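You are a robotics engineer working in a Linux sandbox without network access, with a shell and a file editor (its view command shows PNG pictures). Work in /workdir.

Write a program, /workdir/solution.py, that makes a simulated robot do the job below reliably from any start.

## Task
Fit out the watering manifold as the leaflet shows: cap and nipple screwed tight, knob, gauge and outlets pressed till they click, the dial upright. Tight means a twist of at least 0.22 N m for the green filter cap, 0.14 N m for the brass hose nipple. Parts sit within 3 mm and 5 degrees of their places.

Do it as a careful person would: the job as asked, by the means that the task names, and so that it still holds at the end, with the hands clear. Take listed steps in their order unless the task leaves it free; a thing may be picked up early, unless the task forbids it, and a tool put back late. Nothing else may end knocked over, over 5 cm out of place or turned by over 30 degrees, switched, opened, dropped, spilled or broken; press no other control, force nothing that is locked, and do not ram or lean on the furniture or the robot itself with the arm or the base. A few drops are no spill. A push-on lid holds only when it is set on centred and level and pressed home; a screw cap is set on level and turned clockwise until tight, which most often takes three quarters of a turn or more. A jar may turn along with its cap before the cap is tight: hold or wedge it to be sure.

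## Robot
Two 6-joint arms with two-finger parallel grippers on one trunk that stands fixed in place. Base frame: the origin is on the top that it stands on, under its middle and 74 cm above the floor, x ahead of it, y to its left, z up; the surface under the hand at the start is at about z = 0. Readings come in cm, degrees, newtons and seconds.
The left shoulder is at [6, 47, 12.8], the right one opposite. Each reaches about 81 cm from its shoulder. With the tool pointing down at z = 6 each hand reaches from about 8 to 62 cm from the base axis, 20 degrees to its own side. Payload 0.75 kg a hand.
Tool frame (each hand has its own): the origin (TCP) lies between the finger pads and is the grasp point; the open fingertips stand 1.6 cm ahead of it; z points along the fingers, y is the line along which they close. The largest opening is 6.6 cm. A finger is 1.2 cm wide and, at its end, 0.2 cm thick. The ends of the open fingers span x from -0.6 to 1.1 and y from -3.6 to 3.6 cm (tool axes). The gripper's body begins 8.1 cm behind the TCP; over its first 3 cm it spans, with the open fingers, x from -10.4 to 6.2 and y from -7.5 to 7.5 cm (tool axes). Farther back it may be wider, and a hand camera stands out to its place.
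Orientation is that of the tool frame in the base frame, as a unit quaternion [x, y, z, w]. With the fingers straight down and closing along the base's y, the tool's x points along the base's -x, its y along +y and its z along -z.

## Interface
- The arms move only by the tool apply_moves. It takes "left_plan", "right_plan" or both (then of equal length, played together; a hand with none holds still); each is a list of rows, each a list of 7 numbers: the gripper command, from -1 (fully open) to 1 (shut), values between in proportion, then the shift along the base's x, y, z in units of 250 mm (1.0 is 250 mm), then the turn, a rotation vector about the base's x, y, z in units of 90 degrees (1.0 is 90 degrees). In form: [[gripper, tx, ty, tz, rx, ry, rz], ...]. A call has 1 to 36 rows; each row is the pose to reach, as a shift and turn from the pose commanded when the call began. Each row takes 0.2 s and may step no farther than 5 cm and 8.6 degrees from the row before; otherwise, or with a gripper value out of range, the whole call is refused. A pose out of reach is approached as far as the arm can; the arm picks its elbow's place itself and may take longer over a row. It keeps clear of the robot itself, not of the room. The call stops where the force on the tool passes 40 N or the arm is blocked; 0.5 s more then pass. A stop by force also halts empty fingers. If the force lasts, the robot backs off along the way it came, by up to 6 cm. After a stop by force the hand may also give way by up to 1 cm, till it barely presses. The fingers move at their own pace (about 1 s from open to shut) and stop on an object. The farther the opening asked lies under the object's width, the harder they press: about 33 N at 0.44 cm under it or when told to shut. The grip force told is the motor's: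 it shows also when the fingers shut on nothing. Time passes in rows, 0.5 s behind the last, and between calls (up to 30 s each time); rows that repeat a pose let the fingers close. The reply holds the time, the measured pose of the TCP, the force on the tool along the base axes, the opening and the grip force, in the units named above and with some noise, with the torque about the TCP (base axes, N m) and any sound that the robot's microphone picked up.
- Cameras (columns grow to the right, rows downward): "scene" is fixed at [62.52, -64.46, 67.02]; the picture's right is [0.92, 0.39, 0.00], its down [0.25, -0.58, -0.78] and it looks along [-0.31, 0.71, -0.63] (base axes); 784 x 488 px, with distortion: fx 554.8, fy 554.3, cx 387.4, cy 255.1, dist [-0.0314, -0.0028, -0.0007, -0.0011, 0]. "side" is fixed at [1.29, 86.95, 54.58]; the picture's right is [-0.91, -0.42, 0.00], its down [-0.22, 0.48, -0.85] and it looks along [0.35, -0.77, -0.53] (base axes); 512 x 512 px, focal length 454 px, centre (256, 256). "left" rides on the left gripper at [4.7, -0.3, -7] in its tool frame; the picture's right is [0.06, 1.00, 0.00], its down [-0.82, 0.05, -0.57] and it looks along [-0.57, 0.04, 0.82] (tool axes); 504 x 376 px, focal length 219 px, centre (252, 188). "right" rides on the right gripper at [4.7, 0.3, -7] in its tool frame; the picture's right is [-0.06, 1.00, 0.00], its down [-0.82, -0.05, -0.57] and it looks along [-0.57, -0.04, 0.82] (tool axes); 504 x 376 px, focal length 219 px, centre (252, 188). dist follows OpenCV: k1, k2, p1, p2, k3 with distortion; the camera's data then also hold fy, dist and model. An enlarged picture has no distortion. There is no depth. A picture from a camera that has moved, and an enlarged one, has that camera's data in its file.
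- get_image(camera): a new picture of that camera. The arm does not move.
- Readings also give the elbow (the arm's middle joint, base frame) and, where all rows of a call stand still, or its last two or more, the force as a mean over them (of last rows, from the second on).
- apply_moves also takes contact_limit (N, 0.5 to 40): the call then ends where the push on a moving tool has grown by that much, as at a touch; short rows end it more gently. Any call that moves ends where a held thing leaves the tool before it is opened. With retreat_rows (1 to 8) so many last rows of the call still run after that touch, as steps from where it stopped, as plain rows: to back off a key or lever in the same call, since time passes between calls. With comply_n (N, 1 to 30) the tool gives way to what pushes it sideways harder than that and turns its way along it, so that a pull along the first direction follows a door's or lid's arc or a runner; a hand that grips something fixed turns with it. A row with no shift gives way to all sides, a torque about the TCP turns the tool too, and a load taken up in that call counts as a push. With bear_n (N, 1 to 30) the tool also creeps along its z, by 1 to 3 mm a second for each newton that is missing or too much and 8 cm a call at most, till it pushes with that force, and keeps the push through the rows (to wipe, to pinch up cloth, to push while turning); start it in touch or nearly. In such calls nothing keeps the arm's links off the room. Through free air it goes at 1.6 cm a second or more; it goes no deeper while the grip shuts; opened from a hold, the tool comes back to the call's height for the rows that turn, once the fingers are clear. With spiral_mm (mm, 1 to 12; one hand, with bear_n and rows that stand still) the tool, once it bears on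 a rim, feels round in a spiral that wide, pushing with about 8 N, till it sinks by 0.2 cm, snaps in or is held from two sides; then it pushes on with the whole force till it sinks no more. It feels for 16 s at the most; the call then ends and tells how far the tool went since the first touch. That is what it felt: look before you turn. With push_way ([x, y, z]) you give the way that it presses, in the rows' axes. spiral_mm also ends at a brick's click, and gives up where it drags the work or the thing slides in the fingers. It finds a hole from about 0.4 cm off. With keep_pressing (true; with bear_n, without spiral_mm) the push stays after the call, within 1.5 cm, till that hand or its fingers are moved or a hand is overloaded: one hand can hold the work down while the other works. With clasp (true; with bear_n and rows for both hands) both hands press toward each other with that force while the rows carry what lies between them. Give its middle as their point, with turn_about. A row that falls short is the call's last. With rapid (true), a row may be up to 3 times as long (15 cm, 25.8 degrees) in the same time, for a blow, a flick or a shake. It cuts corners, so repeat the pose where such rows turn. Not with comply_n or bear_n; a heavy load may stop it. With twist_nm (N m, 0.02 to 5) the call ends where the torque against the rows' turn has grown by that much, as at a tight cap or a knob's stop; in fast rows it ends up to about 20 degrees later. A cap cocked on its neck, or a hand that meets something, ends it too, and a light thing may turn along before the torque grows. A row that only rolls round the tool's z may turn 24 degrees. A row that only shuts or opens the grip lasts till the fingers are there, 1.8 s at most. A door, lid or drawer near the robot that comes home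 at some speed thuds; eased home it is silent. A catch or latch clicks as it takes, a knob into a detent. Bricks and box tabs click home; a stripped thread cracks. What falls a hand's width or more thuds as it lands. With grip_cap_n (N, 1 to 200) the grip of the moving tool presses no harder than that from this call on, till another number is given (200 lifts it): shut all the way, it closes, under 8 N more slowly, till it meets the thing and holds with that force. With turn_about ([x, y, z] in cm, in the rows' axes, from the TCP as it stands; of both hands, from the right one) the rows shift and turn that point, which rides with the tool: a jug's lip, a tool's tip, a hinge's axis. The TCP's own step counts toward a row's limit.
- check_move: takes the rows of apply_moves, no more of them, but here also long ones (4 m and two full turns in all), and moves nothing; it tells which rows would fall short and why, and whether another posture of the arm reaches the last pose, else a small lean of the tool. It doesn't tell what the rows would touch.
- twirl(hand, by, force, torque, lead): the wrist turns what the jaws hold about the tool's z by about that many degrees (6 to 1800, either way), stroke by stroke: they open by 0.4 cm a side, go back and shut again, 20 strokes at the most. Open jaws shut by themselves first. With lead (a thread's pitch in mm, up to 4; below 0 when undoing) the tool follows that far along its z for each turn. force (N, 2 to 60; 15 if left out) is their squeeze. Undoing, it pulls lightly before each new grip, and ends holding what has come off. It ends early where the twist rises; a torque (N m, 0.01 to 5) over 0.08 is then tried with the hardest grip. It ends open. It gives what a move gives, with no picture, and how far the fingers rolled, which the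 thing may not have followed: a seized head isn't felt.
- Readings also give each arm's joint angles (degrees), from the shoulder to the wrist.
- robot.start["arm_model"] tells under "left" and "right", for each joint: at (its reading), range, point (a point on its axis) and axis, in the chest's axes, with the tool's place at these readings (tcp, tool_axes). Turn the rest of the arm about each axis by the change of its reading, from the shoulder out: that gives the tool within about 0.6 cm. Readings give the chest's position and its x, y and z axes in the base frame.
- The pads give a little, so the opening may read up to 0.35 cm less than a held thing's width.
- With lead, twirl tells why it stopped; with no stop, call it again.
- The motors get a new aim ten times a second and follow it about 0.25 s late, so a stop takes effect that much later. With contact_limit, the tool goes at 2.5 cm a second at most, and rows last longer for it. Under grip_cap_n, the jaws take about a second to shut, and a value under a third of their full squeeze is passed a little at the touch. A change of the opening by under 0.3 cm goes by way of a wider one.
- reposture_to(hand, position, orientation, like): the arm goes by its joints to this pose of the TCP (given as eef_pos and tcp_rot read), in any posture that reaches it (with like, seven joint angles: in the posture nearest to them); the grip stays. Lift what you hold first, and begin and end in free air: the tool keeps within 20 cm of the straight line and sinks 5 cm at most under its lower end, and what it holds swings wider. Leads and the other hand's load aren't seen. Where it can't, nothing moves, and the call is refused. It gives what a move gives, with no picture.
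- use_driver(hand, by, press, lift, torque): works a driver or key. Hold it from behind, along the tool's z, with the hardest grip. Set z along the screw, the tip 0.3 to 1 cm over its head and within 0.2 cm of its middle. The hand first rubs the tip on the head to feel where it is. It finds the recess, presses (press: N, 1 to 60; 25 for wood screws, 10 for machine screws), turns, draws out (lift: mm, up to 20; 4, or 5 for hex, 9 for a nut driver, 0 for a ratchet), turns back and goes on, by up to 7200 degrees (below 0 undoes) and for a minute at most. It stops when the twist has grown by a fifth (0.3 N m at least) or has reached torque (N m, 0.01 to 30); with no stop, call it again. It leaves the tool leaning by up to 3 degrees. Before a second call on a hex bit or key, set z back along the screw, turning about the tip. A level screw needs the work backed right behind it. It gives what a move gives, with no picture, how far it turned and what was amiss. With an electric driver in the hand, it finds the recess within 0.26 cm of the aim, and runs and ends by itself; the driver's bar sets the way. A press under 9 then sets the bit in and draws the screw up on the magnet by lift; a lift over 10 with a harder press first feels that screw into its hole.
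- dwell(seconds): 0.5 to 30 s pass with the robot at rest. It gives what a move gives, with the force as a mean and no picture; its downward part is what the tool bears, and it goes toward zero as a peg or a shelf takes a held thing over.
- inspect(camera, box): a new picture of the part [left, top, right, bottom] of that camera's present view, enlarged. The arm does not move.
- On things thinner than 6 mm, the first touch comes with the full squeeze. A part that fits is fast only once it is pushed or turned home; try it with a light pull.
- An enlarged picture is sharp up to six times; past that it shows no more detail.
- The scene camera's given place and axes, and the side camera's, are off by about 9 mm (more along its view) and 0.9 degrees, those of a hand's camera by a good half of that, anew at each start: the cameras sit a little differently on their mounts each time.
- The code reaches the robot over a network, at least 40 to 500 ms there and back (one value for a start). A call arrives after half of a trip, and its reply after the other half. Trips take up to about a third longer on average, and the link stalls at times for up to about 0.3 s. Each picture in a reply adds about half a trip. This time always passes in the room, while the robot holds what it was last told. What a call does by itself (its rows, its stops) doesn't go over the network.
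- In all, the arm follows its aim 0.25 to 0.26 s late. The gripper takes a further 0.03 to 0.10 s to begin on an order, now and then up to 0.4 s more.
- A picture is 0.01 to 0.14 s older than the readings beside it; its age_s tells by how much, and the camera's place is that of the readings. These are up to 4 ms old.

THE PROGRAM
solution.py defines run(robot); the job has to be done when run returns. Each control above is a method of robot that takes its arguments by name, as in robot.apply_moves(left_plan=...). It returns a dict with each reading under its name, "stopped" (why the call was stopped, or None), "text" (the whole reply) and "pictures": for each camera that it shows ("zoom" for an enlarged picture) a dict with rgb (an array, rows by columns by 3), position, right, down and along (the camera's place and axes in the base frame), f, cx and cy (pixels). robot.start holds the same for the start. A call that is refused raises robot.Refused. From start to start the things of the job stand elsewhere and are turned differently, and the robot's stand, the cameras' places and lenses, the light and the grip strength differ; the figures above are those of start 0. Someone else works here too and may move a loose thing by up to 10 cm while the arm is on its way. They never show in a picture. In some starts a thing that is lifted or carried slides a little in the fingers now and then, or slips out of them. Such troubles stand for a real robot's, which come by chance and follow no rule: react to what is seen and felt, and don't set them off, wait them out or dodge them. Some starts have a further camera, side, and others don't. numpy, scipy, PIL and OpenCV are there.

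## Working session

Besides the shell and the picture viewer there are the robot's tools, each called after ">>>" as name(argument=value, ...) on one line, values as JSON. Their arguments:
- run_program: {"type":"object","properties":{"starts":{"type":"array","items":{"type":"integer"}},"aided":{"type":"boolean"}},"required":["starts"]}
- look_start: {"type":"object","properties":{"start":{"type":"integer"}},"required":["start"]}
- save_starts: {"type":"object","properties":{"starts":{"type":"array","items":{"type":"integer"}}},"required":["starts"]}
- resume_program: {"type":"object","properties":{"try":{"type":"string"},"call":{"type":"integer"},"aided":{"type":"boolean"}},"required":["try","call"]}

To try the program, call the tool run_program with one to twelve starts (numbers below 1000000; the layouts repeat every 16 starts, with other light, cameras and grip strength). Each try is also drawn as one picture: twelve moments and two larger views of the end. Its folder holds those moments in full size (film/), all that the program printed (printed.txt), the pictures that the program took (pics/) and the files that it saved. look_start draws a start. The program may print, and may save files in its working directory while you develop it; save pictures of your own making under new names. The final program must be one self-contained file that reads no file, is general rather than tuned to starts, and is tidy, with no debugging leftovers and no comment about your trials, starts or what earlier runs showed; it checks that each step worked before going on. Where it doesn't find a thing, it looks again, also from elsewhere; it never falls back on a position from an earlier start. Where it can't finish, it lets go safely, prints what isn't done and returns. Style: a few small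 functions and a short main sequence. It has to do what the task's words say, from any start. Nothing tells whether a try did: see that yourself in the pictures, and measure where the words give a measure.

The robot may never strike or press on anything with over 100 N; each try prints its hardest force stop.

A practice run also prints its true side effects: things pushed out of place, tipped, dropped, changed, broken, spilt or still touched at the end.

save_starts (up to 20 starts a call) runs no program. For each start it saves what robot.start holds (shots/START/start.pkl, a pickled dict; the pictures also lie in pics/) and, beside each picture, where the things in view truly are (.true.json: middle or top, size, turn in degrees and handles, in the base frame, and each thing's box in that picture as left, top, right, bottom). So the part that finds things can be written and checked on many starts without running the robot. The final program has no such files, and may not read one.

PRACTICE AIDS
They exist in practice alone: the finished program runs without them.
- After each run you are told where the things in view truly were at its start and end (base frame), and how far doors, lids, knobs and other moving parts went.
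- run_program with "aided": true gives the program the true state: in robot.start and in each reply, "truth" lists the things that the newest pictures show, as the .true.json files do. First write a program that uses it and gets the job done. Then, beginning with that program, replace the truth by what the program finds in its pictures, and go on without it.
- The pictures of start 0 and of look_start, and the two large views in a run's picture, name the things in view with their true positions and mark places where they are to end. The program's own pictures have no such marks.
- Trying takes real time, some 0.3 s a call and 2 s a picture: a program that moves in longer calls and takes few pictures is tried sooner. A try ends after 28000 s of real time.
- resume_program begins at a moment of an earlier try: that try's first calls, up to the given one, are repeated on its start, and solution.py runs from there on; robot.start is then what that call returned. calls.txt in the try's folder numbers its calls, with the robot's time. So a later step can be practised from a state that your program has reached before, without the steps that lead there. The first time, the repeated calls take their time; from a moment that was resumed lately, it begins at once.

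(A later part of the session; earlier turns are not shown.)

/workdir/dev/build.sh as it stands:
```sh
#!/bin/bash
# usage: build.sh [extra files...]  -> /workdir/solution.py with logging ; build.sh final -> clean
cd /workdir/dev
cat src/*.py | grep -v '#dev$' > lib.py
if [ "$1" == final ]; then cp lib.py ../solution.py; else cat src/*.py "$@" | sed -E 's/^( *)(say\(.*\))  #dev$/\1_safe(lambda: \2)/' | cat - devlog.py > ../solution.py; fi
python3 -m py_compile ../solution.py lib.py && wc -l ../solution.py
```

```bash
cd /workdir/dev/src; cat j_work.py; cat ../devlog.py
```

```text
# ---------------------------------------------------------------- handling a part

FINGERTIP = np.array([.4, 0, 1.3])
PITCH, STROKE = .2, radians(165)  # of the threads, in cm a turn; of the wrist, to either side


class Hold:
    """A part in a hand; `held` is the part's frame in the tool frame."""

    def __init__(self, bench, arm, part):
        self.bench, self.arm, self.part, self.clicks = bench, arm, part, arm.link.clicks
        self.held = inv(arm.tool) @ part.frame
        self.held[1, 3] -= put(self.held, GRIPS[part.kind][0] * Z)[1]

    @property
    def frame(self):
        return self.arm.tool @ self.held

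    def tool_at(self, goal, height=0):
        return shifted(goal, height * Z) @ inv(self.held)

    def height_over(self, goal):
        return self.frame[2, 3] - goal[2, 3]

    def measure(self):
        """See how the part sits in the fingers; returns whether it has slid."""
        part = self.part
        part.frame = self.frame
        picture = self.bench.close_up(self.arm, part)
        picture.covered[:], picture.blockers = 0, []
        axes, has_dial = picture.tool[:3, :3], part.kind == 'gauge' and part.frame[2, 2] > .85

        def change(frame):
            return norm((frame - part.frame)[:3, 2:], axis=0)

        def merit(found):
            frame, share, _ = found
            return share - change(frame) @ (.5, .05) - has_dial * abs(norm(dial_arcs(picture, frame)) - ARCS_APART)

        found = [fit(part.shape, part.frame, [picture], (.15, .1, .05), (.02, .02, .02, .2, .1, .2), axes)]
        found.append(polish(part.shape, found[0][0], [picture], (.04, .04, .04, .2, .12, .2), axes))
        for swing, count in ((.04, 3000), (.4, 8000), (.4, 12000)):
            if max(map(merit, found)) < .72:
                frame = locate(part.shape, part.frame, [picture], (.04, swing, .04, 1, .15, 1), count, axes)[0]
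                found.append(polish(part.shape, frame, [picture], (.04, .04, .04, .2, .12, .2), axes))
        frame, share, _ = max(found, key=merit)
        if share < .42:
            raise Trouble(f'the {part.kind} was not seen in the fingers')
        frame = by_dial(picture, frame) if has_dial else spun_like(frame, part.frame)
        slid = (change(frame) > (radians(4), .4)).any() or norm((frame - part.frame)[:3, 0]) > radians(12)
        say('   held', ' '.join('%.2f' % f[1] for f in found), '> %.2f' % share, 'SLID' * int(slid), np.degrees(step_between(self.held, inv(picture.tool) @ frame)[:3]), step_between(self.held, inv(picture.tool) @ frame)[3:], 'w', self.arm.width, tr(part), 'call', len(LOG))  #dev
        part.frame, self.held = frame, inv(picture.tool) @ frame
        return slid

    def lift(self):
        """Raise the part over what stands beside it; a part that does not come is let go."""
        beside = self.bench.room(self.part).widened[-1][cells(surface(self.part.kind, self.frame))].max()
        start, pops = self.arm.tool[2, 3], list(self.arm.link.pops)
        reply = self.arm.sink(-np.clip(min(beside, 9) + 3 - self.frame[2, 3], 4, 10), 1, contact_limit=30)
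        self.arm.link.pops = pops  # a pop meanwhile was this part's own
        if reply['stopped'] and self.arm.tool[2, 3] < start + .7:
            self.release()
            raise Trouble(f'the {self.part.kind} did not come up')

    def release(self):
        """Open as widely as there is room for, and rise."""
        self.part.frame, room = self.frame, self.bench.room(self.part)
        roomy = [play for play, margins in ((1.3, 3), (1.8, 4))
                 if room.clearance(put(self.arm.tool, hand_points(self.part.width + play))) >= margins]
        self.arm.grip(self.part.width + max(roomy, default=.8))
        say('  release', roomy)  #dev
        self.bench.hold = None
        self.arm.sink(-self.part.height + GRIPS[self.part.kind][0] - 4, 1)


def pick(bench, part, grasp):
    """Come down over a part, check its place once more, and grip it."""
    arm, tool = grasp.arm, grasp.tool(part)
    over = part.points[:, 2].max() - put(tool, PAD)[:, 2].min() + .6
    arm.opening = grasp.opening(part)
    bench.go(arm, shifted(tool, (over + 3.5) * Z))
    arm.ease(shifted(tool, (over + 1.2) * Z), FINGERTIP)
    frame, share, _ = locate(part.shape, part.frame, [bench.close_up(arm, part)], (.003, .003, .003, 1, 1, .15))
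    say(' pick', arm.name, np.degrees(grasp[1:3]), grasp[3:], 'share %.2f' % share, (frame - part.frame)[:3, 3], 'call', len(LOG), 't', bench.link.reading['time_s'])  #dev
    if share < .5:
        raise Trouble(f'the {part.kind} had been moved')
    part.frame = frame
    tool = grasp.tool(part)
    arm.settle(shifted(tool, over * Z), FINGERTIP, .12)
    for _ in range(2):
        depth = (put(arm.tool, FINGERTIP) - put(tool, FINGERTIP))[2]
        if depth > .08:
            arm.demand(arm.sink(depth))
    if part.kind == 'ring' and part.upright:
        arm.bear(3, 4)
    say('  at', put(arm.tool, FINGERTIP) - put(tool, FINGERTIP))  #dev
    if norm(put(arm.tool, FINGERTIP) - put(tool, FINGERTIP)) > .7:
        raise Trouble(f'the fingers did not get round the {part.kind}')
    arm.grip(0)
    say('  width', arm.width, tr(part))  #dev
    if abs(arm.width - part.width + .1) > .45:
        arm.grip(grasp.opening(part))
        raise Trouble(f'the {part.kind} was not gripped')
    bench.hold = Hold(bench, arm, part)
    return bench.hold


def carry(hold, goals, clear):
    """Lift the part and bring it over the best of the goals, `clear` and 3 cm above it; returns that goal."""
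    bench, arm, part = hold.bench, hold.arm, hold.part
    hold.lift()
    for _ in range(4):
        goal = best_goal(arm, part, hold.held, goals, bench.room(part))[1]
        if goal is None:
            break
        bench.go(arm, hold.tool_at(goal, clear + 3))
        if not hold.measure():
            return goal
    raise Trouble(f'the {part.kind} sat too badly in the fingers')


def resting(bench, part):
    """The goals for putting a part down so that the arm nearer to its seat can take it."""
    place = next(place for kind, place, _ in STEPS if kind == part.kind)
    return rest_goals(part, bench.room(part), bench.arms[int(put(bench.manifold, place)[1] < 0)], bench.relays + bench.mishaps // 2)


def set_down(hold):
    """Put the held part on a free spot in the middle of the table."""
    arm, part = hold.arm, hold.part
    goal = carry(hold, resting(hold.bench, part), 1)
    say(' set down', goal[:3, 3], goal[:3, 2])  #dev
    arm.ease(hold.tool_at(goal, 1), hold.held[:3, 3])
    for _ in range(2):
        height = surface(part.kind, hold.frame)[:, 2].min()
        if height > .05:
            arm.sink(height + .1, .3)
    hold.release()


def line_up(hold, goal, clear):
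    """Bring the part's foot just over its socket, by eye; returns the goal as the camera sees it from there."""
    arm, seen = hold.arm, goal
    arm.ease(hold.tool_at(goal, clear + 1.5), hold.held[:3, 3])
    for _ in range(5):
        if hold.measure():
            return None
        seen = hold.bench.as_seen(arm, goal)
        miss = step_between(hold.frame, shifted(seen, (clear + .5) * Z))
        say('  miss', np.degrees(miss[:3]), miss[3:])  #dev
        if norm(miss[3:5]) < .1 and abs(miss[5]) < .4 and norm(miss[:3]) < radians(2):
            break
        arm.ease(hold.tool_at(seen, clear + .5), hold.held[:3, 3])
        arm.settle(hold.tool_at(seen, clear + .5), hold.held[:3, 3])
    return seen


def enter(hold, seat, mouth):
    """Feel the part into its socket, as far as it goes with a light push; returns whether it is in."""
    arm, kind = hold.arm, hold.part.kind
    if kind == 'ring':
        arm.sink(hold.height_over(seat) - .1, .3)
    else:
        arm.sink(max(hold.height_over(seat) - mouth - .5, 0))
        arm.bear(4, 14 if kind == 'screen' else 7)
        say('  bear4 %.2f' % hold.height_over(seat), arm.link.clicks, tr(hold.part))  #dev
        if hold.height_over(seat) > mouth - .35:
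            arm.bear(6, spiral_mm=3)
            if kind == 'screen':
                arm.bear(4, 14)
    say('  in %.2f' % hold.height_over(seat), arm.link.clicks, tr(hold.part), 'call', len(LOG))  #dev
    return hold.height_over(seat) < mouth - .3


def press_home(hold, seat, forces=(8, 12, 17)):
    """Press harder and harder till the part clicks; returns whether it did."""
    for force in forces:
        if hold.arm.link.clicks == hold.clicks and hold.height_over(seat) > -.5:
            hold.arm.bear(force)
            say('  press', force, '%.2f' % hold.height_over(seat), hold.arm.link.clicks, tr(hold.part))  #dev
    return hold.arm.link.clicks > hold.clicks


def insert(hold, seat, mouth):
    """Carry the part to its socket and put it in; a push fit is pressed till it clicks."""
    part = hold.part
    clear = max(mouth, hold.bench.room(part).heights[cells(seat[:3, 3])] - seat[2, 3])
    for _ in range(4):
        seen = line_up(hold, carry(hold, seat_goals(part, seat), clear), clear)
        if seen is not None and enter(hold, seen, mouth) and (part.kind not in PRESSED_IN or press_home(hold, seen)):
            return
    raise Trouble(f'the {part.kind} did not go into its socket')


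def regrip(hold, place, roll):
    """Lift the open fingers clear, and bring them back round an upright part at `place`, with the wrist at about `roll`."""
    arm, part = hold.arm, hold.part
    arm.grip(part.width + 1.2)
    arm.sink(-part.height - 1.5, 1.5)
    arm.demand(arm.spin(roll - arm.roll))
    part.frame = pose(place=place)
    grasp = Grasp(arm, np.arctan2(-arm.tool[0, 1], arm.tool[1, 1]), 0).tool(part)
    say('   regrip', np.degrees(step_between(arm.tool, grasp)[:3]), step_between(arm.tool, grasp)[3:])  #dev
    arm.settle(grasp, np.zeros(3), .2)
    hold.held = inv(grasp) @ part.frame


def shut_on(hold):
    hold.arm.grip(0)
    if abs(hold.arm.width - hold.part.width) > .45:
        raise Trouble(f'the {hold.part.kind} left the fingers')


def proves_tight(hold):
    """Turn on bit by bit; returns whether the twist gets over the task's by more than the wrist's friction."""
    arm, least, twists = hold.arm, TIGHT[hold.part.kind], [0]
    shut_on(hold)
    while len(twists) < 15 and (len(twists) < 5 or max(twists) > .08):
        arm.spin(radians(2))
        twists.append(arm.twist)
        if min(twists[-2:]) > least + .2:
            break
    say('  twists', np.array(twists), 'w', arm.width, tr(hold.part))  #dev
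    return min(twists[-2:]) > least + .2 or sorted(twists)[-3] > least + .11


def screw_tight(hold, seat):
    """Turn the part clockwise, stroke by stroke and following its thread down, till it holds back and proves tight."""
    arm, height = hold.arm, np.clip(hold.height_over(seat), 0, .7)
    place = hold.frame[:3, 3] * [1, 1, 0] + seat[2, 3] * Z
    if norm(hold.held[:2, 2]) > radians(3) or norm(hold.held[:2, 3]) > .25:
        regrip(hold, place + height * Z, -STROKE)
    for _ in range(14):
        shut_on(hold)
        start = arm.roll
        held_back = arm.spin(STROKE - start, PITCH * (STROKE - start) / 2 / np.pi, radians(12), twist_nm=.1)['stopped']
        height = max(height - PITCH * (arm.roll - start) / 2 / np.pi, 0)
        say('  stroke %.0f' % np.degrees(arm.roll - start), 'h %.2f' % height, 'twist %.2f' % arm.twist, 'w', arm.width, tr(hold.part))  #dev
        if held_back:
            regrip(hold, place + height * Z, -radians(60))
            if proves_tight(hold):
                return
        regrip(hold, place + height * Z, -STROKE)
    raise Trouble(f'the {hold.part.kind} did not get tight')


def dial_askew(frame, seat):
    return norm((frame - seat)[:3, 0]) > radians(3.5)


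def check_seated(bench, arm, part, seat):
    """Make sure by eye that the part is all the way on its seat, and a dial upright."""
    part.frame = seat
    seen = bench.as_seen(arm, seat)
    picture = bench.close_up(arm, part)
    found = [locate(part.shape, seen, [picture], (.02, .02, .001, .05, .05, span), 1000) for span in (.2, 1.2)]
    frame, share, _ = max(found, key=lambda each: each[1] - .1 * abs(each[0][2, 3] - seen[2, 3]))
    say('  seated? share %.2f' % share, (frame - seen)[:3, 3], tr(part))  #dev
    if share < .5 or abs(frame[2, 3] - seen[2, 3]) > .28:
        raise Trouble(f'the {part.kind} was not seen on its seat')
    if part.kind == 'gauge' and dial_askew(by_dial(picture, frame), seen):
        raise Trouble('the dial was not upright')


# ---------------------------------------------------------------- the job

def plan(bench, part, seat):
    """A grasp for a part, and whether it takes the part to the seat or only to a better place on the table."""
    room, level = bench.room(part), part.kind in (*TIGHT, 'ring')
    grasps = [(cost + bench.mishaps * bench.random.random(), grasp) for cost, grasp in picks(bench.arms, part, room)]
    cost, grasp = np.inf, None
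    if seat is not None and (part.upright or not (level or part.kind == 'gauge')):
        cost, grasp = best_grasp(part, [g for g in grasps if g[1].lean == 0 or not level], seat_goals(part, seat), room)
    if cost == np.inf or cost > 7 and not part.is_on(seat, .8):
        detour, other = best_grasp(part, grasps, resting(bench, part), room)
        say(' plan direct %.1f relay %.1f' % (cost, detour), len(grasps))  #dev
        if detour + 5 < cost:
            return other, False
    if grasp is None:
        raise Trouble(f'no way was found to take a {part.kind}')
    return grasp, True


def take(bench, part, seat):
    """Plan a grasp and grip the part; a place where that fails is doubted from then on."""
    try:
        grasp, direct = plan(bench, part, seat)
        return pick(bench, part, grasp), direct
    except Trouble:
        bench.doubt(part)
        raise


def clear_way(bench, kind, seat):
    """Move off those loose parts that the fingers could not get at once this seat is taken."""
    for part in bench.loose():
        if part.kind != kind and norm((part.frame - seat)[:2, 3]) < 8:
            now, then = (min([g[0] for g in picks(bench.arms, part, bench.room(part, also))], default=99)
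                         for also in ((), [Part(kind, seat)]))
            if then > now + 2 and study(bench, part):
                say(' clear', part.kind, now, then)  #dev
                set_down(take(bench, part, None)[0])


def attempt(bench, kind, place, mouth):
    """One go at a step of the leaflet; returns whether the step is done."""
    seat = bench.manifold @ pose(place=place)
    clear_way(bench, kind, seat)
    part = find(bench, kind, seat)
    in_place = part.is_on(seat, .3) and (kind in LAID_IN or place in bench.fastened)
    in_place &= not (kind == 'gauge' and dial_askew(part.frame, seat))
    if kind in PRESSED_IN or not in_place:
        hold, direct = take(bench, part, seat)
        if not direct:
            set_down(hold)
            bench.relays += 1
            return False
        if in_place:
            press_home(hold, seat, (6, 10))
        elif not (kind in TIGHT and part.is_on(seat, .8)):
            insert(hold, seat, mouth - place[2])
        if kind in TIGHT:
            screw_tight(hold, seat)
        bench.fastened.add(place)
        hold.release()
        check_seated(bench, hold.arm, part, seat)
    part.frame, part.seated = seat, True
    return True


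def let_go(bench):
    """After a mishap: put down what is still held, and raise the hands."""
    hold = bench.hold
    if hold and hold.arm.opening == 0 and hold.arm.grip(0) and hold.arm.width > .5 * hold.part.width:
        try:
            set_down(hold)
        except Trouble as trouble:
            print(f'{hold.part.kind}: {trouble}')
            say('TROUBLE2', trouble, 'call', len(LOG))  #dev
            if bench.hold and hold.arm.width > .5 * hold.part.width:
                hold.arm.sink(hold.arm.tool[2, 3], contact_limit=6)
    if bench.hold:
        hold.release()
        hold.part.frame[2, 3] = min(hold.part.frame[2, 3], SOCKET_TOP)
    for arm in bench.arms:
        arm.sink(-np.clip(14 - arm.tool[2, 3], 0, 6), 1)


def do_step(bench, step):
    """Try a step till it is done; returns whether it is."""
    bench.mishaps = bench.relays = 0
    for _ in range(14):
        say('\n==', step[0], 'call', len(LOG), 't', bench.link.reading['time_s'], 'cpu', round(_tm.process_time()))  #dev
        try:
            if attempt(bench, *step):
                return True
        except Trouble as trouble:
            print(f'{step[0]}: {trouble}')
            say('TROUBLE', trouble, 'call', len(LOG))  #dev
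            bench.mishaps += 1
            let_go(bench)
    return False


def press_again(bench, undone):
    """A pop tells that a push fit has let go: press the nearest ones once more, till one of them clicks."""
    for _ in range(4):
        if not bench.link.pops:
            return
        hands, clicks = bench.link.pops.pop(), bench.link.clicks
        pressed = [step for step in STEPS if step[0] in PRESSED_IN and step not in undone]
        for step in sorted(pressed, key=lambda step: norm(hands - put(bench.manifold, step[1]), axis=1).min())[:3]:
            if bench.link.clicks == clicks:
                min(bench.parts, key=lambda part: norm(part.frame[:3, 3] - put(bench.manifold, step[1]))).seated = False
                undone.append(step)
                if do_step(bench, step):
                    undone.remove(step)


def run(robot):
    bench, undone = Bench(robot), list(STEPS)
    try:
        for arm in bench.arms:
            calibrate(bench, arm)
        for step in STEPS:
            if not (step in FILTER_STEPS and step != undone[0]) and do_step(bench, step):
                undone.remove(step)
            press_again(bench, undone)
        for arm in bench.arms:
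            bench.park(arm)
    except Trouble as trouble:
        print(f'Stopped: {trouble}')
    print('Not done: ' + ', '.join(kind for kind, _, _ in undone) if undone else 'The manifold is fitted out.')


# ---- development wrapper (not part of the final program)
import pickle as _pk, time as _tm, traceback as _tb
LOG = []
def say(*a):
    print(*a, file=open('say.txt', 'a'))
def tr(part):
    for _, _, r, _ in LOG[::-1][:3]:
        T = [t for t in r.get('truth') or [] if t['name'].endswith(part.kind)]
        if T:
            t = min(T, key=lambda t: norm(np.array(t['centre'][:2]) - part.middle[:2]))
            return 'T%s tilt %s yaw %s z%s' % (t['centre'][:2], t['tilt'], t['yaw'], t['foot_top_z'])
    return ''
_call = Link.call
def _logged(self, name, **k):
    r = _call(self, name, **k)
    LOG.append((name, k, {a: b for a, b in r.items() if a != 'pictures'}, {c: {a: b for a, b in p.items() if a != 'rgb'} for c, p in r.get('pictures', {}).items()}))
    if r.get('stopped') and name == 'apply_moves' and 'spiral_mm' not in k: say('   STOP', r['stopped'], 'call', len(LOG))
    if r.get('heard') and 'snap' not in str(r['heard']): say('   HEARD', r['heard'])
    if r.get('time_s', 0) > CAP: raise SystemError('time cap')
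    return r
CAP = 2600
Link.call = _logged
_run = run
def run(robot):
    np.set_printoptions(precision=2, suppress=True, linewidth=200, legacy='1.25')
    LOG.append(('start', {}, {a: v for a, v in robot.start.items() if a != 'pictures'}, {c: {a: b for a, b in p.items() if a != 'rgb'} for c, p in robot.start.get('pictures', {}).items()}))
    t = _tm.time()
    try:
        _run(robot)
    except Exception:
        print(_tb.format_exc())
    finally:
        _pk.dump(LOG, open('log.pkl', 'wb'))
        print('calls', len(LOG), 'real', round(_tm.time() - t), 'cpu', round(_tm.process_time()))
def _safe(f):
    try: f()
    except Exception as e: say('LOGFAIL', repr(e))
```

```bash
cd /workdir/dev; cat z4.py; python3 z4.py 029_start94 722 735 2>&1 | cut -c1-260; grep -n -B14 -A6 'refused' ../runs/029_start94/say.txt | cut -c1-220
```

```text
import pickle,numpy as np,sys
L=pickle.load(open('/workdir/runs/%s/log.pkl'%sys.argv[1],'rb'))
for n in range(int(sys.argv[2]),int(sys.argv[3])):
    name,k,r,_=L[n]
    if name!='apply_moves': print(n+1,name); continue
    a='left' if 'left_plan' in k else 'right'; P=np.array(k[a+'_plan'])
    print(n+1,len(P),'g%.1f'%(3.3*(1-P[-1,0])),(P[-1,1:4]*25).round(1),(P[-1,4:]*90).round(),{x:y for x,y in k.items() if 'plan' not in x and x!='push_way'},r[a+'_eef_pos'],'F',r[a+'_force'],'Mz',r[a+'_moment'][2],'w',r[a+'_width'],r[a+'_finger_force'],'STOP' if r['stopped'] else '')
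723 13 g0.0 [-23.9  -9.    2.1] [ 4. -3. 43.] {} [18.31, 5.43, 8.91] F [0.4, -2.1, 3.4] Mz 0.04 w 3.81 31.6 
724 inspect
725 6 g0.0 [-0.4  0.3 -4.9] [-2.  3.  0.] {} [17.82, 5.64, 3.93] F [-0.1, -2.7, 3.0] Mz 0.01 w 3.81 31.8 
726 4 g0.0 [-0. -0. -1.] [0. 0. 0.] {} [17.84, 5.54, 3.12] F [0.6, -6.4, 11.6] Mz -0.01 w 3.81 31.6 
727 1 g0.0 [-0.  -0.  -0.2] [0. 0. 0.] {} [17.84, 5.53, 3.11] F [1.5, -4.5, 12.6] Mz 0.01 w 3.81 31.6 
728 1 g5.8 [0. 0. 0.] [0. 0. 0.] {} [17.8, 5.66, 2.8] F [-0.4, -1.3, 3.6] Mz 0.0 w 5.83 0.0 
729 5 g5.8 [0.  0.  4.9] [0. 0. 0.] {} [17.72, 6.12, 6.16] F [-0.3, 0.3, -5.2] Mz -0.05 w 5.83 0.0 
730 36 g6.6 [ 1.3 -2.7  9.4] [11. -3. 98.] {} [19.15, 3.03, 16.65] F [-3.0, 9.4, -2.4] Mz 0.04 w 6.6 0.1 
731 1 g6.6 [0. 0. 0.] [0. 0. 0.] {} [19.16, 3.02, 16.66] F [-4.0, 9.7, -2.9] Mz -0.02 w 6.6 0.0 
732 1 g6.6 [0. 0. 0.] [0. 0. 0.] {} [31.3, -49.93, 26.14] F [-0.7, -0.1, 0.1] Mz 0.0 w 6.59 0.0 
733 27 g6.6 [-1.9  1.4 -5.8] [ -27.   11. -158.] {} [17.41, 4.42, 10.07] F [4.3, -10.6, -0.1] Mz -0.02 w 6.6 0.1 
734 inspect
735 18 g6.6 [2.1 3.2 0. ] [ -41.  -18. -115.] {} [19.3, 7.56, 10.46] F [5.0, -9.0, -0.8] Mz -0.15 w 6.6 0.0 
336-TROUBLE the gauge had been moved call 709
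337-
338-== gauge call 711 t 1712.0 cpu 668
339-   likeness 0.33/0.33/138 0.52/0.47/51 0.58/0.52/89 0.79/0.71/91 0.80/0.71/91
340- study gauge left share 0.80 [38.93 12.53  1.88] axis [ 0.96  0.28 -0.03] T[41.0, 13.4] tilt 90 yaw 108.0 z[-0.5, 4.5] call 715
341- plan direct inf relay 11.9 7
342- pick left [16.56 10.  ] (1.3, 0, 0) share 0.73 [-0.01 -0.16 -0.09] call 718 t 1754.9
343-  at [-0.1   0.02  0.  ]
344-  width 3.81 T[40.9, 13.5] tilt 90 yaw 108.0 z[-0.5, 4.5]
345-   held 0.78 0.82 > 0.82  [-0.07 -1.86  0.14] [0.01 0.01 0.14] w 3.81 T[17.7, 3.7] tilt 87 yaw 150.0 z[5.1, 10.4] call 724
346- set down [15.98  2.24  2.  ] [0.5  0.87 0.  ]
347-  release [1.3, 1.8]
348-
349-== gauge call 729 t 1775.3 cpu 703
350:TROUBLE apply_moves was refused: row 1 steps farther than a row can; nothing moved call 730
351-
352-== gauge call 732 t 1786.2 cpu 703
353-   likeness 0.46/0.35/85 0.78/0.72/91
354- study gauge left share 0.78 [15.75  2.38  2.04] axis [ 0.51  0.86 -0.01] T[17.1, 4.0] tilt 90 yaw 151.0 z[-0.6, 4.6] call 736
355- plan direct inf relay 10.2 27
356- pick left [ 59.34 -35.  ] (1.3, 0, 0) share 0.82 [-0.05 -0.14 -0.03] call 739 t 1810.2
```

```bash
cd /workdir/dev; cat x8.py; cat w5.py; cat w3.py
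```

```text
# dev only: parts are let fall in mid-carry on purpose, to exercise the recovery
CAP = 4500
_fallen, _B = Counter(), []
_init, _follow = Bench.__init__, Arm.follow
def _init2(self, robot):
    _init(self, robot); _B.append(self)
    rng = np.random.default_rng(int(abs(sum(robot.start['left_eef_pos']) * 1000)))
    self.to_drop = set(rng.choice(list(PROFILES), 5, replace=False)); self.rng = rng
    say('DROPS', self.to_drop)
Bench.__init__ = _init2
def _follow2(self, tools):
    b = _B[0]; h = b.hold
    if h and h.arm is self and h.part.kind in b.to_drop and not _fallen[h.part.kind] and len(tools) > 3:
        _fallen[h.part.kind] += 1
        _follow(self, tools[:int(b.rng.integers(1, len(tools)))])
        say('FAULT drop', h.part.kind, h.frame[:3, 3])
        self.grip(h.part.width + 1); self.link.call('dwell', seconds=1)
        r = dict(self.grip(0)); r['stopped'] = 'the held thing left the tool'
        say('FAULT fell to', tr(h.part))
        return r
    return _follow(self, tools)
Arm.follow = _follow2
"""planner test: a part lying anywhere, any way; how many relays till it can be seated"""
from w3 import *
from scipy.spatial import ConvexHull
def rests(kind):
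    P=np.array(PROFILES[kind],float); out=[]
    return {'ring':[0],'screen':[0,90],'cap':[90,180],'nipple':[107],'knob':[65,180],'gauge':[90,180],'plug':[90,180],'dripper':[90],'mister':[90]}[kind]
def lay(kind,tilt,yaw,xy,z=0):
    f=pose(turn(yaw*Z)@turn(radians(tilt)*Y)); pts=surface(kind,f); return shifted(f,np.r_[xy-pts[:,:2].mean(0),z-pts[:,2].min()])
if __name__=='__main__':
  rnd=np.random.default_rng(int(sys.argv[1]))
  for d in [SURVEYS[int(k)] for k in sys.argv[2:]]:
    R=Run(d); T=things(R); b=mkbench(R,T); M=b.manifold
    for kind,at,mouth in STEPS[1:7]+STEPS[8:9]+STEPS[11:12]:
      for tilt in rests(kind):
        if tilt==0: continue
        b.parts=[]; b.relays=b.mishaps=0; room=b.room()
        while True:
            xy=np.array([rnd.uniform(15,48),rnd.uniform(-25,35)])
            if room.heights[cells(xy+np.array([(0,0),(3,0),(-3,0),(0,3),(0,-3)]))].max()==0: break
        p=Part(kind,lay(kind,tilt,rnd.uniform(0,6.3),xy)); b.parts=[p]; seat=M@pose(place=at); out=[]
        try:
            for _ in range(7):
                try: g,direct=plan(b,p,seat)
                except Trouble: b.mishaps+=1; out.append('x'); continue
                if direct: out.append('SEAT '+fmt(g)); break
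                f=best_goal(g.arm,p,inv(g.tool(p))@p.frame,resting(b,p),b.room(p))[1]; t=np.degrees(np.arccos(np.clip(f[2,2],-1,1))); b.relays+=1
                out.append('%s>%.0f'%(fmt(g),t))
                p.frame=pose(place=f[:3,3]*[1,1,0]) if t<35 else lay(kind,180 if t>170 else rests(kind)[0] or 90,np.arctan2(f[1,2],f[0,2]),surface(kind,f)[:,:2].mean(0))
            else: out.append('LOOP')
        except Trouble as e: out.append('FAIL')
        print(d[-2:],kind,tilt,xy.round(),'; '.join(out),flush=True)
from replay import *
import sys
def world(R,T,grow=.3):
    lf=[t for t in T if t['name']=='manifold leaflet'][0]['centre']
    L=[pose(place=(lf[0]-9.65,lf[1],0)),pose(place=(lf[0]-9.65,-66,0))]
    base=np.zeros(GRID,np.float32)
    for t in T:
        if not tkind(t) and 'leaflet' not in t['name']:
            c=put(pose(turn(radians(t['yaw'])*Z),(*t['centre'][:2],0)),list(product((-t['size'][0]/2,t['size'][0]/2),(-t['size'][1]/2,t['size'][1]/2),[0])))
            stamp(base,c,grow,t['size'][2])
    return base,L
def mkbench(R,T,grow=.3):
    b=Bench.__new__(Bench); b.link=R.link; b.arms=R.arms; b.calibration=R.cal; b.clutter,b.leaflets=world(R,T,grow); b.mishaps=0; b.random=np.random.default_rng(0); b.hold=None
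    return b
def fmt(g): return '%s y%d l%d%s'%(g.arm.name[0],round(np.degrees(g.yaw)),round(np.degrees(g.lean)),'' if g.play==1.3 else str(g[3:]))
if __name__=='__main__':
  rnd=np.random.default_rng(int(sys.argv[1]))
  for d in SURVEYS[int(sys.argv[2])::int(sys.argv[3])]:
    R=Run(d); T=things(R); b=mkbench(R,T); t0=time.time(); M=b.manifold
    b.parts=[]
    for t in T:
        if tkind(t) and all(norm(p.frame[:2,3]-t['centre'][:2])>1 for p in b.parts): b.parts.append(Part(tkind(t),shifted(tframe(t),rnd.uniform(-.25,.25,3)*[1,1,0])))
    out=[]
    def relay(p,g):
        held=inv(g.tool(p))@p.frame; rm=b.room(p)
        p.frame=best_goal(g.arm,p,held,rest_goals(p,rm,taker(b,p)),rm)[1]
    for kind,at,mouth in STEPS:
        seat=M@pose(place=at)
        try:
            for q in b.loose():
                if q.kind!=kind and norm((q.frame-seat)[:2,3])<8:
                    now,then=(min([g[0] for g in picks(b.arms,q,b.room(q,also))],default=99) for also in((),[Part(kind,seat)]))
                    if then>now+2: g=plan(b,q,None)[0]; out.append('CLEAR %s %.1f %.1f %s'%(q.kind,now,then,fmt(g))); relay(q,g)
            p=min(b.loose(kind),key=lambda p:abs(p.frame[0,3]-M[0,3]))
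            for _ in range(3):
                g,direct=plan(b,p,seat); rm=b.room(p)
                c1=[c for c,x in picks(b.arms,p,rm) if x==g][0]
                if direct:
                    c2=best_goal(g.arm,p,inv(g.tool(p))@p.frame,seat_goals(p,seat),rm)[0]
                    if c1>2 or c2>2.5: out.append('%s %.1f+%.1f %s'%(kind,c1,c2,fmt(g)))
                    break
                out.append('RELAY %s %.1f %s'%(kind,c1,fmt(g))); relay(p,g)
            p.frame=seat;p.seated=True
        except (Trouble,ValueError) as e: out.append('FAIL %s %s'%(kind,e))
    print(int(d[-2:])%16,'; '.join(out),round(time.time()-t0),flush=True)
```

```bash
cd /workdir/runs; for d in 02[0-8]_*; do s=$(grep -c 'SLID' $d/say.txt 2>/dev/null); t=$(grep -c 'TROUBLE' $d/say.txt 2>/dev/null); l=$(grep -ci 'left the' $d/say.txt 2>/dev/null); h=$(grep -c 'HEARD' $d/say.txt 2>/dev/null); echo -n "$d s$s t$t l$l h$h | "; done; echo; grep -H 'SLID' 02[3-6]_*/say.txt | cut -c1-230 | head -40; grep -H HEARD 02[0-8]_*/say.txt | cut -c1-150 | head -30
```

```text
020_start13 s13 t51 l0 h0 | 020_start2 s6 t37 l0 h1 | 021_start13 s t l h | 022_start13 s0 t0 l0 h0 | 023_start13 s0 t0 l0 h0 | 024_start64 s0 t0 l0 h0 | 024_start65 s0 t6 l0 h0 | 024_start66 s1 t1 l0 h0 | 024_start67 s0 t1 l0 h0 | 024_start68 s0 t27 l0 h0 | 024_start69 s0 t0 l0 h0 | 024_start70 s0 t0 l0 h0 | 024_start71 s0 t0 l0 h0 | 024_start72 s0 t0 l0 h0 | 024_start74 s0 t0 l0 h0 | 024_start75 s0 t1 l0 h0 | 024_start77 s0 t2 l0 h0 | 025_start68 s0 t0 l0 h0 | 025_start73 s1 t1 l0 h0 | 025_start74 s0 t9 l0 h0 | 025_start76 s0 t0 l0 h0 | 025_start78 s0 t1 l0 h0 | 025_start79 s0 t0 l0 h0 | 026_start80 s0 t0 l0 h0 | 026_start82 s0 t0 l0 h0 | 026_start83 s0 t0 l0 h0 | 026_start85 s0 t1 l0 h1 | 026_start89 s1 t0 l0 h0 | 026_start90 s2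 t1 l0 h0 | 026_start91 s0 t0 l0 h0 | 026_start93 s0 t0 l0 h0 | 027_start85 s0 t0 l0 h5 | 028_start86 s0 t1 l0 h3 | 028_start87 s0 t1 l0 h3 | 
024_start66/say.txt:   held 0.69 0.73 0.74 0.74 > 0.74 SLID [ 0.09 -2.29  0.27] [-0.31 -0.    0.3 ] w 2.79 T[17.6, 6.3] tilt 2 yaw 89.0 z[4.8, 9.2] call 212
025_start73/say.txt:   held 0.58 0.82 0.99 > 0.99 SLID [ 3.84  5.83 -1.87] [ 0.31 -0.17  0.66] w 3.83 T[17.3, 4.0] tilt 3 yaw -71.0 z[5.5, 9.7] call 291
026_start89/say.txt:   held 0.61 0.95 > 0.95 SLID [ 4.03 -0.54  1.3 ] [ 0.13 -0.23  0.04] w 3.82 T[17.0, 4.2] tilt 4 yaw -72.0 z[4.9, 9.1] call 300
026_start90/say.txt:   held 0.41 0.77 > 0.77 SLID [-0.17 -1.72  0.06] [-0.14  0.04  0.15] w 2.85 T[31.6, 6.5] tilt 2 yaw -59.0 z[5.6, 9.1] call 391
026_start90/say.txt:   held 0.64 0.90 > 0.90 SLID [-0.46 -4.14  0.16] [-0.46  0.04  0.13] w 1.46 T[35.1, -10.4] tilt 5 yaw -82.0 z[8.6, 15.9] call 652
020_start2/say.txt:   HEARD pop
026_start85/say.txt:   HEARD pop
027_start85/say.txt:   HEARD pop
027_start85/say.txt:   HEARD pop
027_start85/say.txt:   HEARD pop
027_start85/say.txt:   HEARD pop
027_start85/say.txt:   HEARD pop
028_start86/say.txt:   HEARD pop
028_start86/say.txt:   HEARD pop
028_start86/say.txt:   HEARD pop
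028_start87/say.txt:   HEARD pop
028_start87/say.txt:   HEARD pop
028_start87/say.txt:   HEARD pop
```

```bash
cd /workdir/runs/026_start80; ls; sed -n '150,156p' calls.txt | cut -c1-400; grep -n 'twists' ../026_start*/say.txt | cut -c1-220; cd /workdir/dev; bash build.sh final; awk 'length > 122 {print FILENAME": "FNR": "length}' ../solution.py | wc -l;  awk 'length > 122 {print FNR": "length": "$0}' ../solution.py
```

```text
cal.pkl
calls.txt
film
film.png
log.pkl
pics
printed.txt
say.txt
solution.py
150 293.6 s apply_moves
151 295.6 s apply_moves
152 297.0 s apply_moves
153 299.4 s apply_moves
154 302.9 s apply_moves
155 303.0 s inspect
156 305.2 s apply_moves
../026_start80/say.txt:81:  twists [0.   0.24 0.25 0.28 0.36 0.38 0.43 0.5 ] w 4.46 T[36.5, 15.4] tilt 0 yaw -90.0 z[5.7, 9.7]
../026_start80/say.txt:109:  twists [ 0.    0.15  0.13  0.12  0.09 -0.    0.11  0.22  0.22  0.25  0.32  0.27  0.33  0.27  0.41] w 2.74 T[36.5, 26.2] tilt 0 yaw 90.0 z[4.6, 8.8]
../026_start82/say.txt:79:  twists [0.   0.27 0.47 0.73] w 4.59 T[36.5, 15.4] tilt 0 yaw -2.0 z[5.7, 9.7]
../026_start82/say.txt:117:  twists [0.   0.12 0.17 0.23 0.25 0.25 0.22 0.13 0.22 0.17 0.19 0.2  0.32 0.31 0.27] w 2.77 T[36.5, 26.2] tilt 0 yaw -147.0 z[4.6, 8.8]
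../026_start83/say.txt:78:  twists [0.   0.31 0.57 0.76] w 4.53 T[31.5, 5.4] tilt 0 yaw -82.0 z[5.7, 9.7]
../026_start83/say.txt:116:  twists [0.   0.2  0.25 0.32 0.44 0.39] w 2.81 T[31.5, 16.2] tilt 0 yaw 69.0 z[4.6, 8.8]
../026_start85/say.txt:95:  twists [0.   0.18 0.24 0.29 0.37 0.45 0.54] w 4.5 T[36.5, 20.4] tilt 0 yaw 45.0 z[5.7, 9.7]
../026_start85/say.txt:123:  twists [0.   0.17 0.25 0.31 0.33 0.4  0.48] w 2.77 T[36.5, 31.2] tilt 0 yaw -97.0 z[4.6, 8.8]
../026_start89/say.txt:78:  twists [0.   0.23 0.29 0.32 0.42 0.48 0.55] w 4.57 T[31.5, 10.4] tilt 0 yaw 74.0 z[5.7, 9.7]
../026_start89/say.txt:106:  twists [0.   0.18 0.13 0.18 0.28 0.25 0.3  0.26 0.25 0.32 0.37 0.47] w 2.74 T[31.5, 21.2] tilt 0 yaw -123.0 z[4.6, 8.8]
../026_start90/say.txt:87:  twists [0.   0.14 0.18 0.27 0.29 0.09 0.1  0.18 0.26 0.32 0.41 0.36 0.41 0.49 0.48] w 4.48 T[31.5, 0.4] tilt 0 yaw 95.0 z[5.7, 9.7]
../026_start90/say.txt:149:  twists [0.   0.2  0.13 0.12 0.1  0.02 0.16 0.19 0.21 0.25 0.26 0.25 0.24 0.29 0.3 ] w 2.73 T[31.5, 11.2] tilt 0 yaw 11.0 z[4.6, 8.8]
../026_start91/say.txt:78:  twists [0.   0.24 0.32 0.41 0.48 0.51] w 4.45 T[31.5, 0.4] tilt 0 yaw -98.0 z[5.7, 9.7]
../026_start91/say.txt:109:  twists [0.   0.23 0.26 0.27 0.31 0.26 0.27 0.36 0.39] w 2.78 T[31.5, 11.2] tilt 0 yaw 148.0 z[4.6, 8.8]
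../026_start93/say.txt:98:  twists [0.   0.22 0.3  0.38 0.46 0.42 0.38 0.33 0.29 0.19 0.36 0.4  0.53 0.55] w 4.47 T[36.5, 15.4] tilt 0 yaw -38.0 z[5.7, 9.7]
../026_start93/say.txt:126:  twists [0.   0.18 0.22 0.22 0.18 0.16 0.24 0.19 0.33 0.34 0.33 0.33 0.3  0.35 0.4 ] w 2.77 T[36.5, 26.2] tilt 0 yaw -86.0 z[4.6, 8.8]
1661 ../solution.py
13
25: 124:     'ring': [(1.84, .08), (1.9, 0), (2.36, 0), (2.42, .08), (2.42, .38), (2.36, .48), (1.9, .48), (1.84, .38), (1.84, .08)],
28: 123:     'nipple': [(0, 1.6), (1.05, 1.6), (1.05, 0), (1.45, 0), (1.45, 1.7), (1.17, 1.92), (.62, 1.92), (.62, 3.3), (.76, 3.4),
314: 128:         steps = np.vstack([steps[best], np.clip(around + random.normal(size=around.shape) * jitter, -1.5 * spans, 1.5 * spans)])
849: 133:     middle = np.array([19., 4 * taker.side, 0]) + [(0, 0, 0), (0, 0, 0), (3, 18 * taker.side, 0), (0, -9 * taker.side, 0)][tries % 4]
999: 123:     """The parts of a kind that the pictures suggest, each with a score for colour, outline and having been near before."""
1010: 128:         frame, share, _ = max((fit(shape, start, views, (.5, .35, .2, .15), FREE_SHIFT) for start in starts), key=itemgetter(1))
1033: 124:     """Fit a part to close pictures: as it was thought to lie, or else with its axis any way. Returns likeness and frame."""
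1042: 125:         return [(np.mean([likeness(part, frame, picture) for picture in pictures]), share, frame) for frame, share in frames]
1080: 123: TABLE_VIEWS = ((16, 12, 0, -8), (20, 32, -40, -15), (31, 10, -90, 5), (34, 21, -90, 0), (34, 33, -90, 0), (34, 45, -90, 0),
1137: 126:             (other.shape, other.frame) for other in self.parts if other is not part and norm(other.middle - part.middle) < 12]
1238: 125:     pairs = [(a[0] + b[0] + 10 * max(a[3] @ b[3] - .6, 0) + .3 * norm(a[1].solve(a[2]) - b[1].solve(b[2])), a[1], a[2], b[2])
1407: 132:     return rest_goals(part, bench.room(part), bench.arms[int(put(bench.manifold, place)[1] < 0)], bench.relays + bench.mishaps // 2)
1473: 124:     """Lift the open fingers clear, and bring them back round an upright part at `place`, with the wrist at about `roll`."""
```

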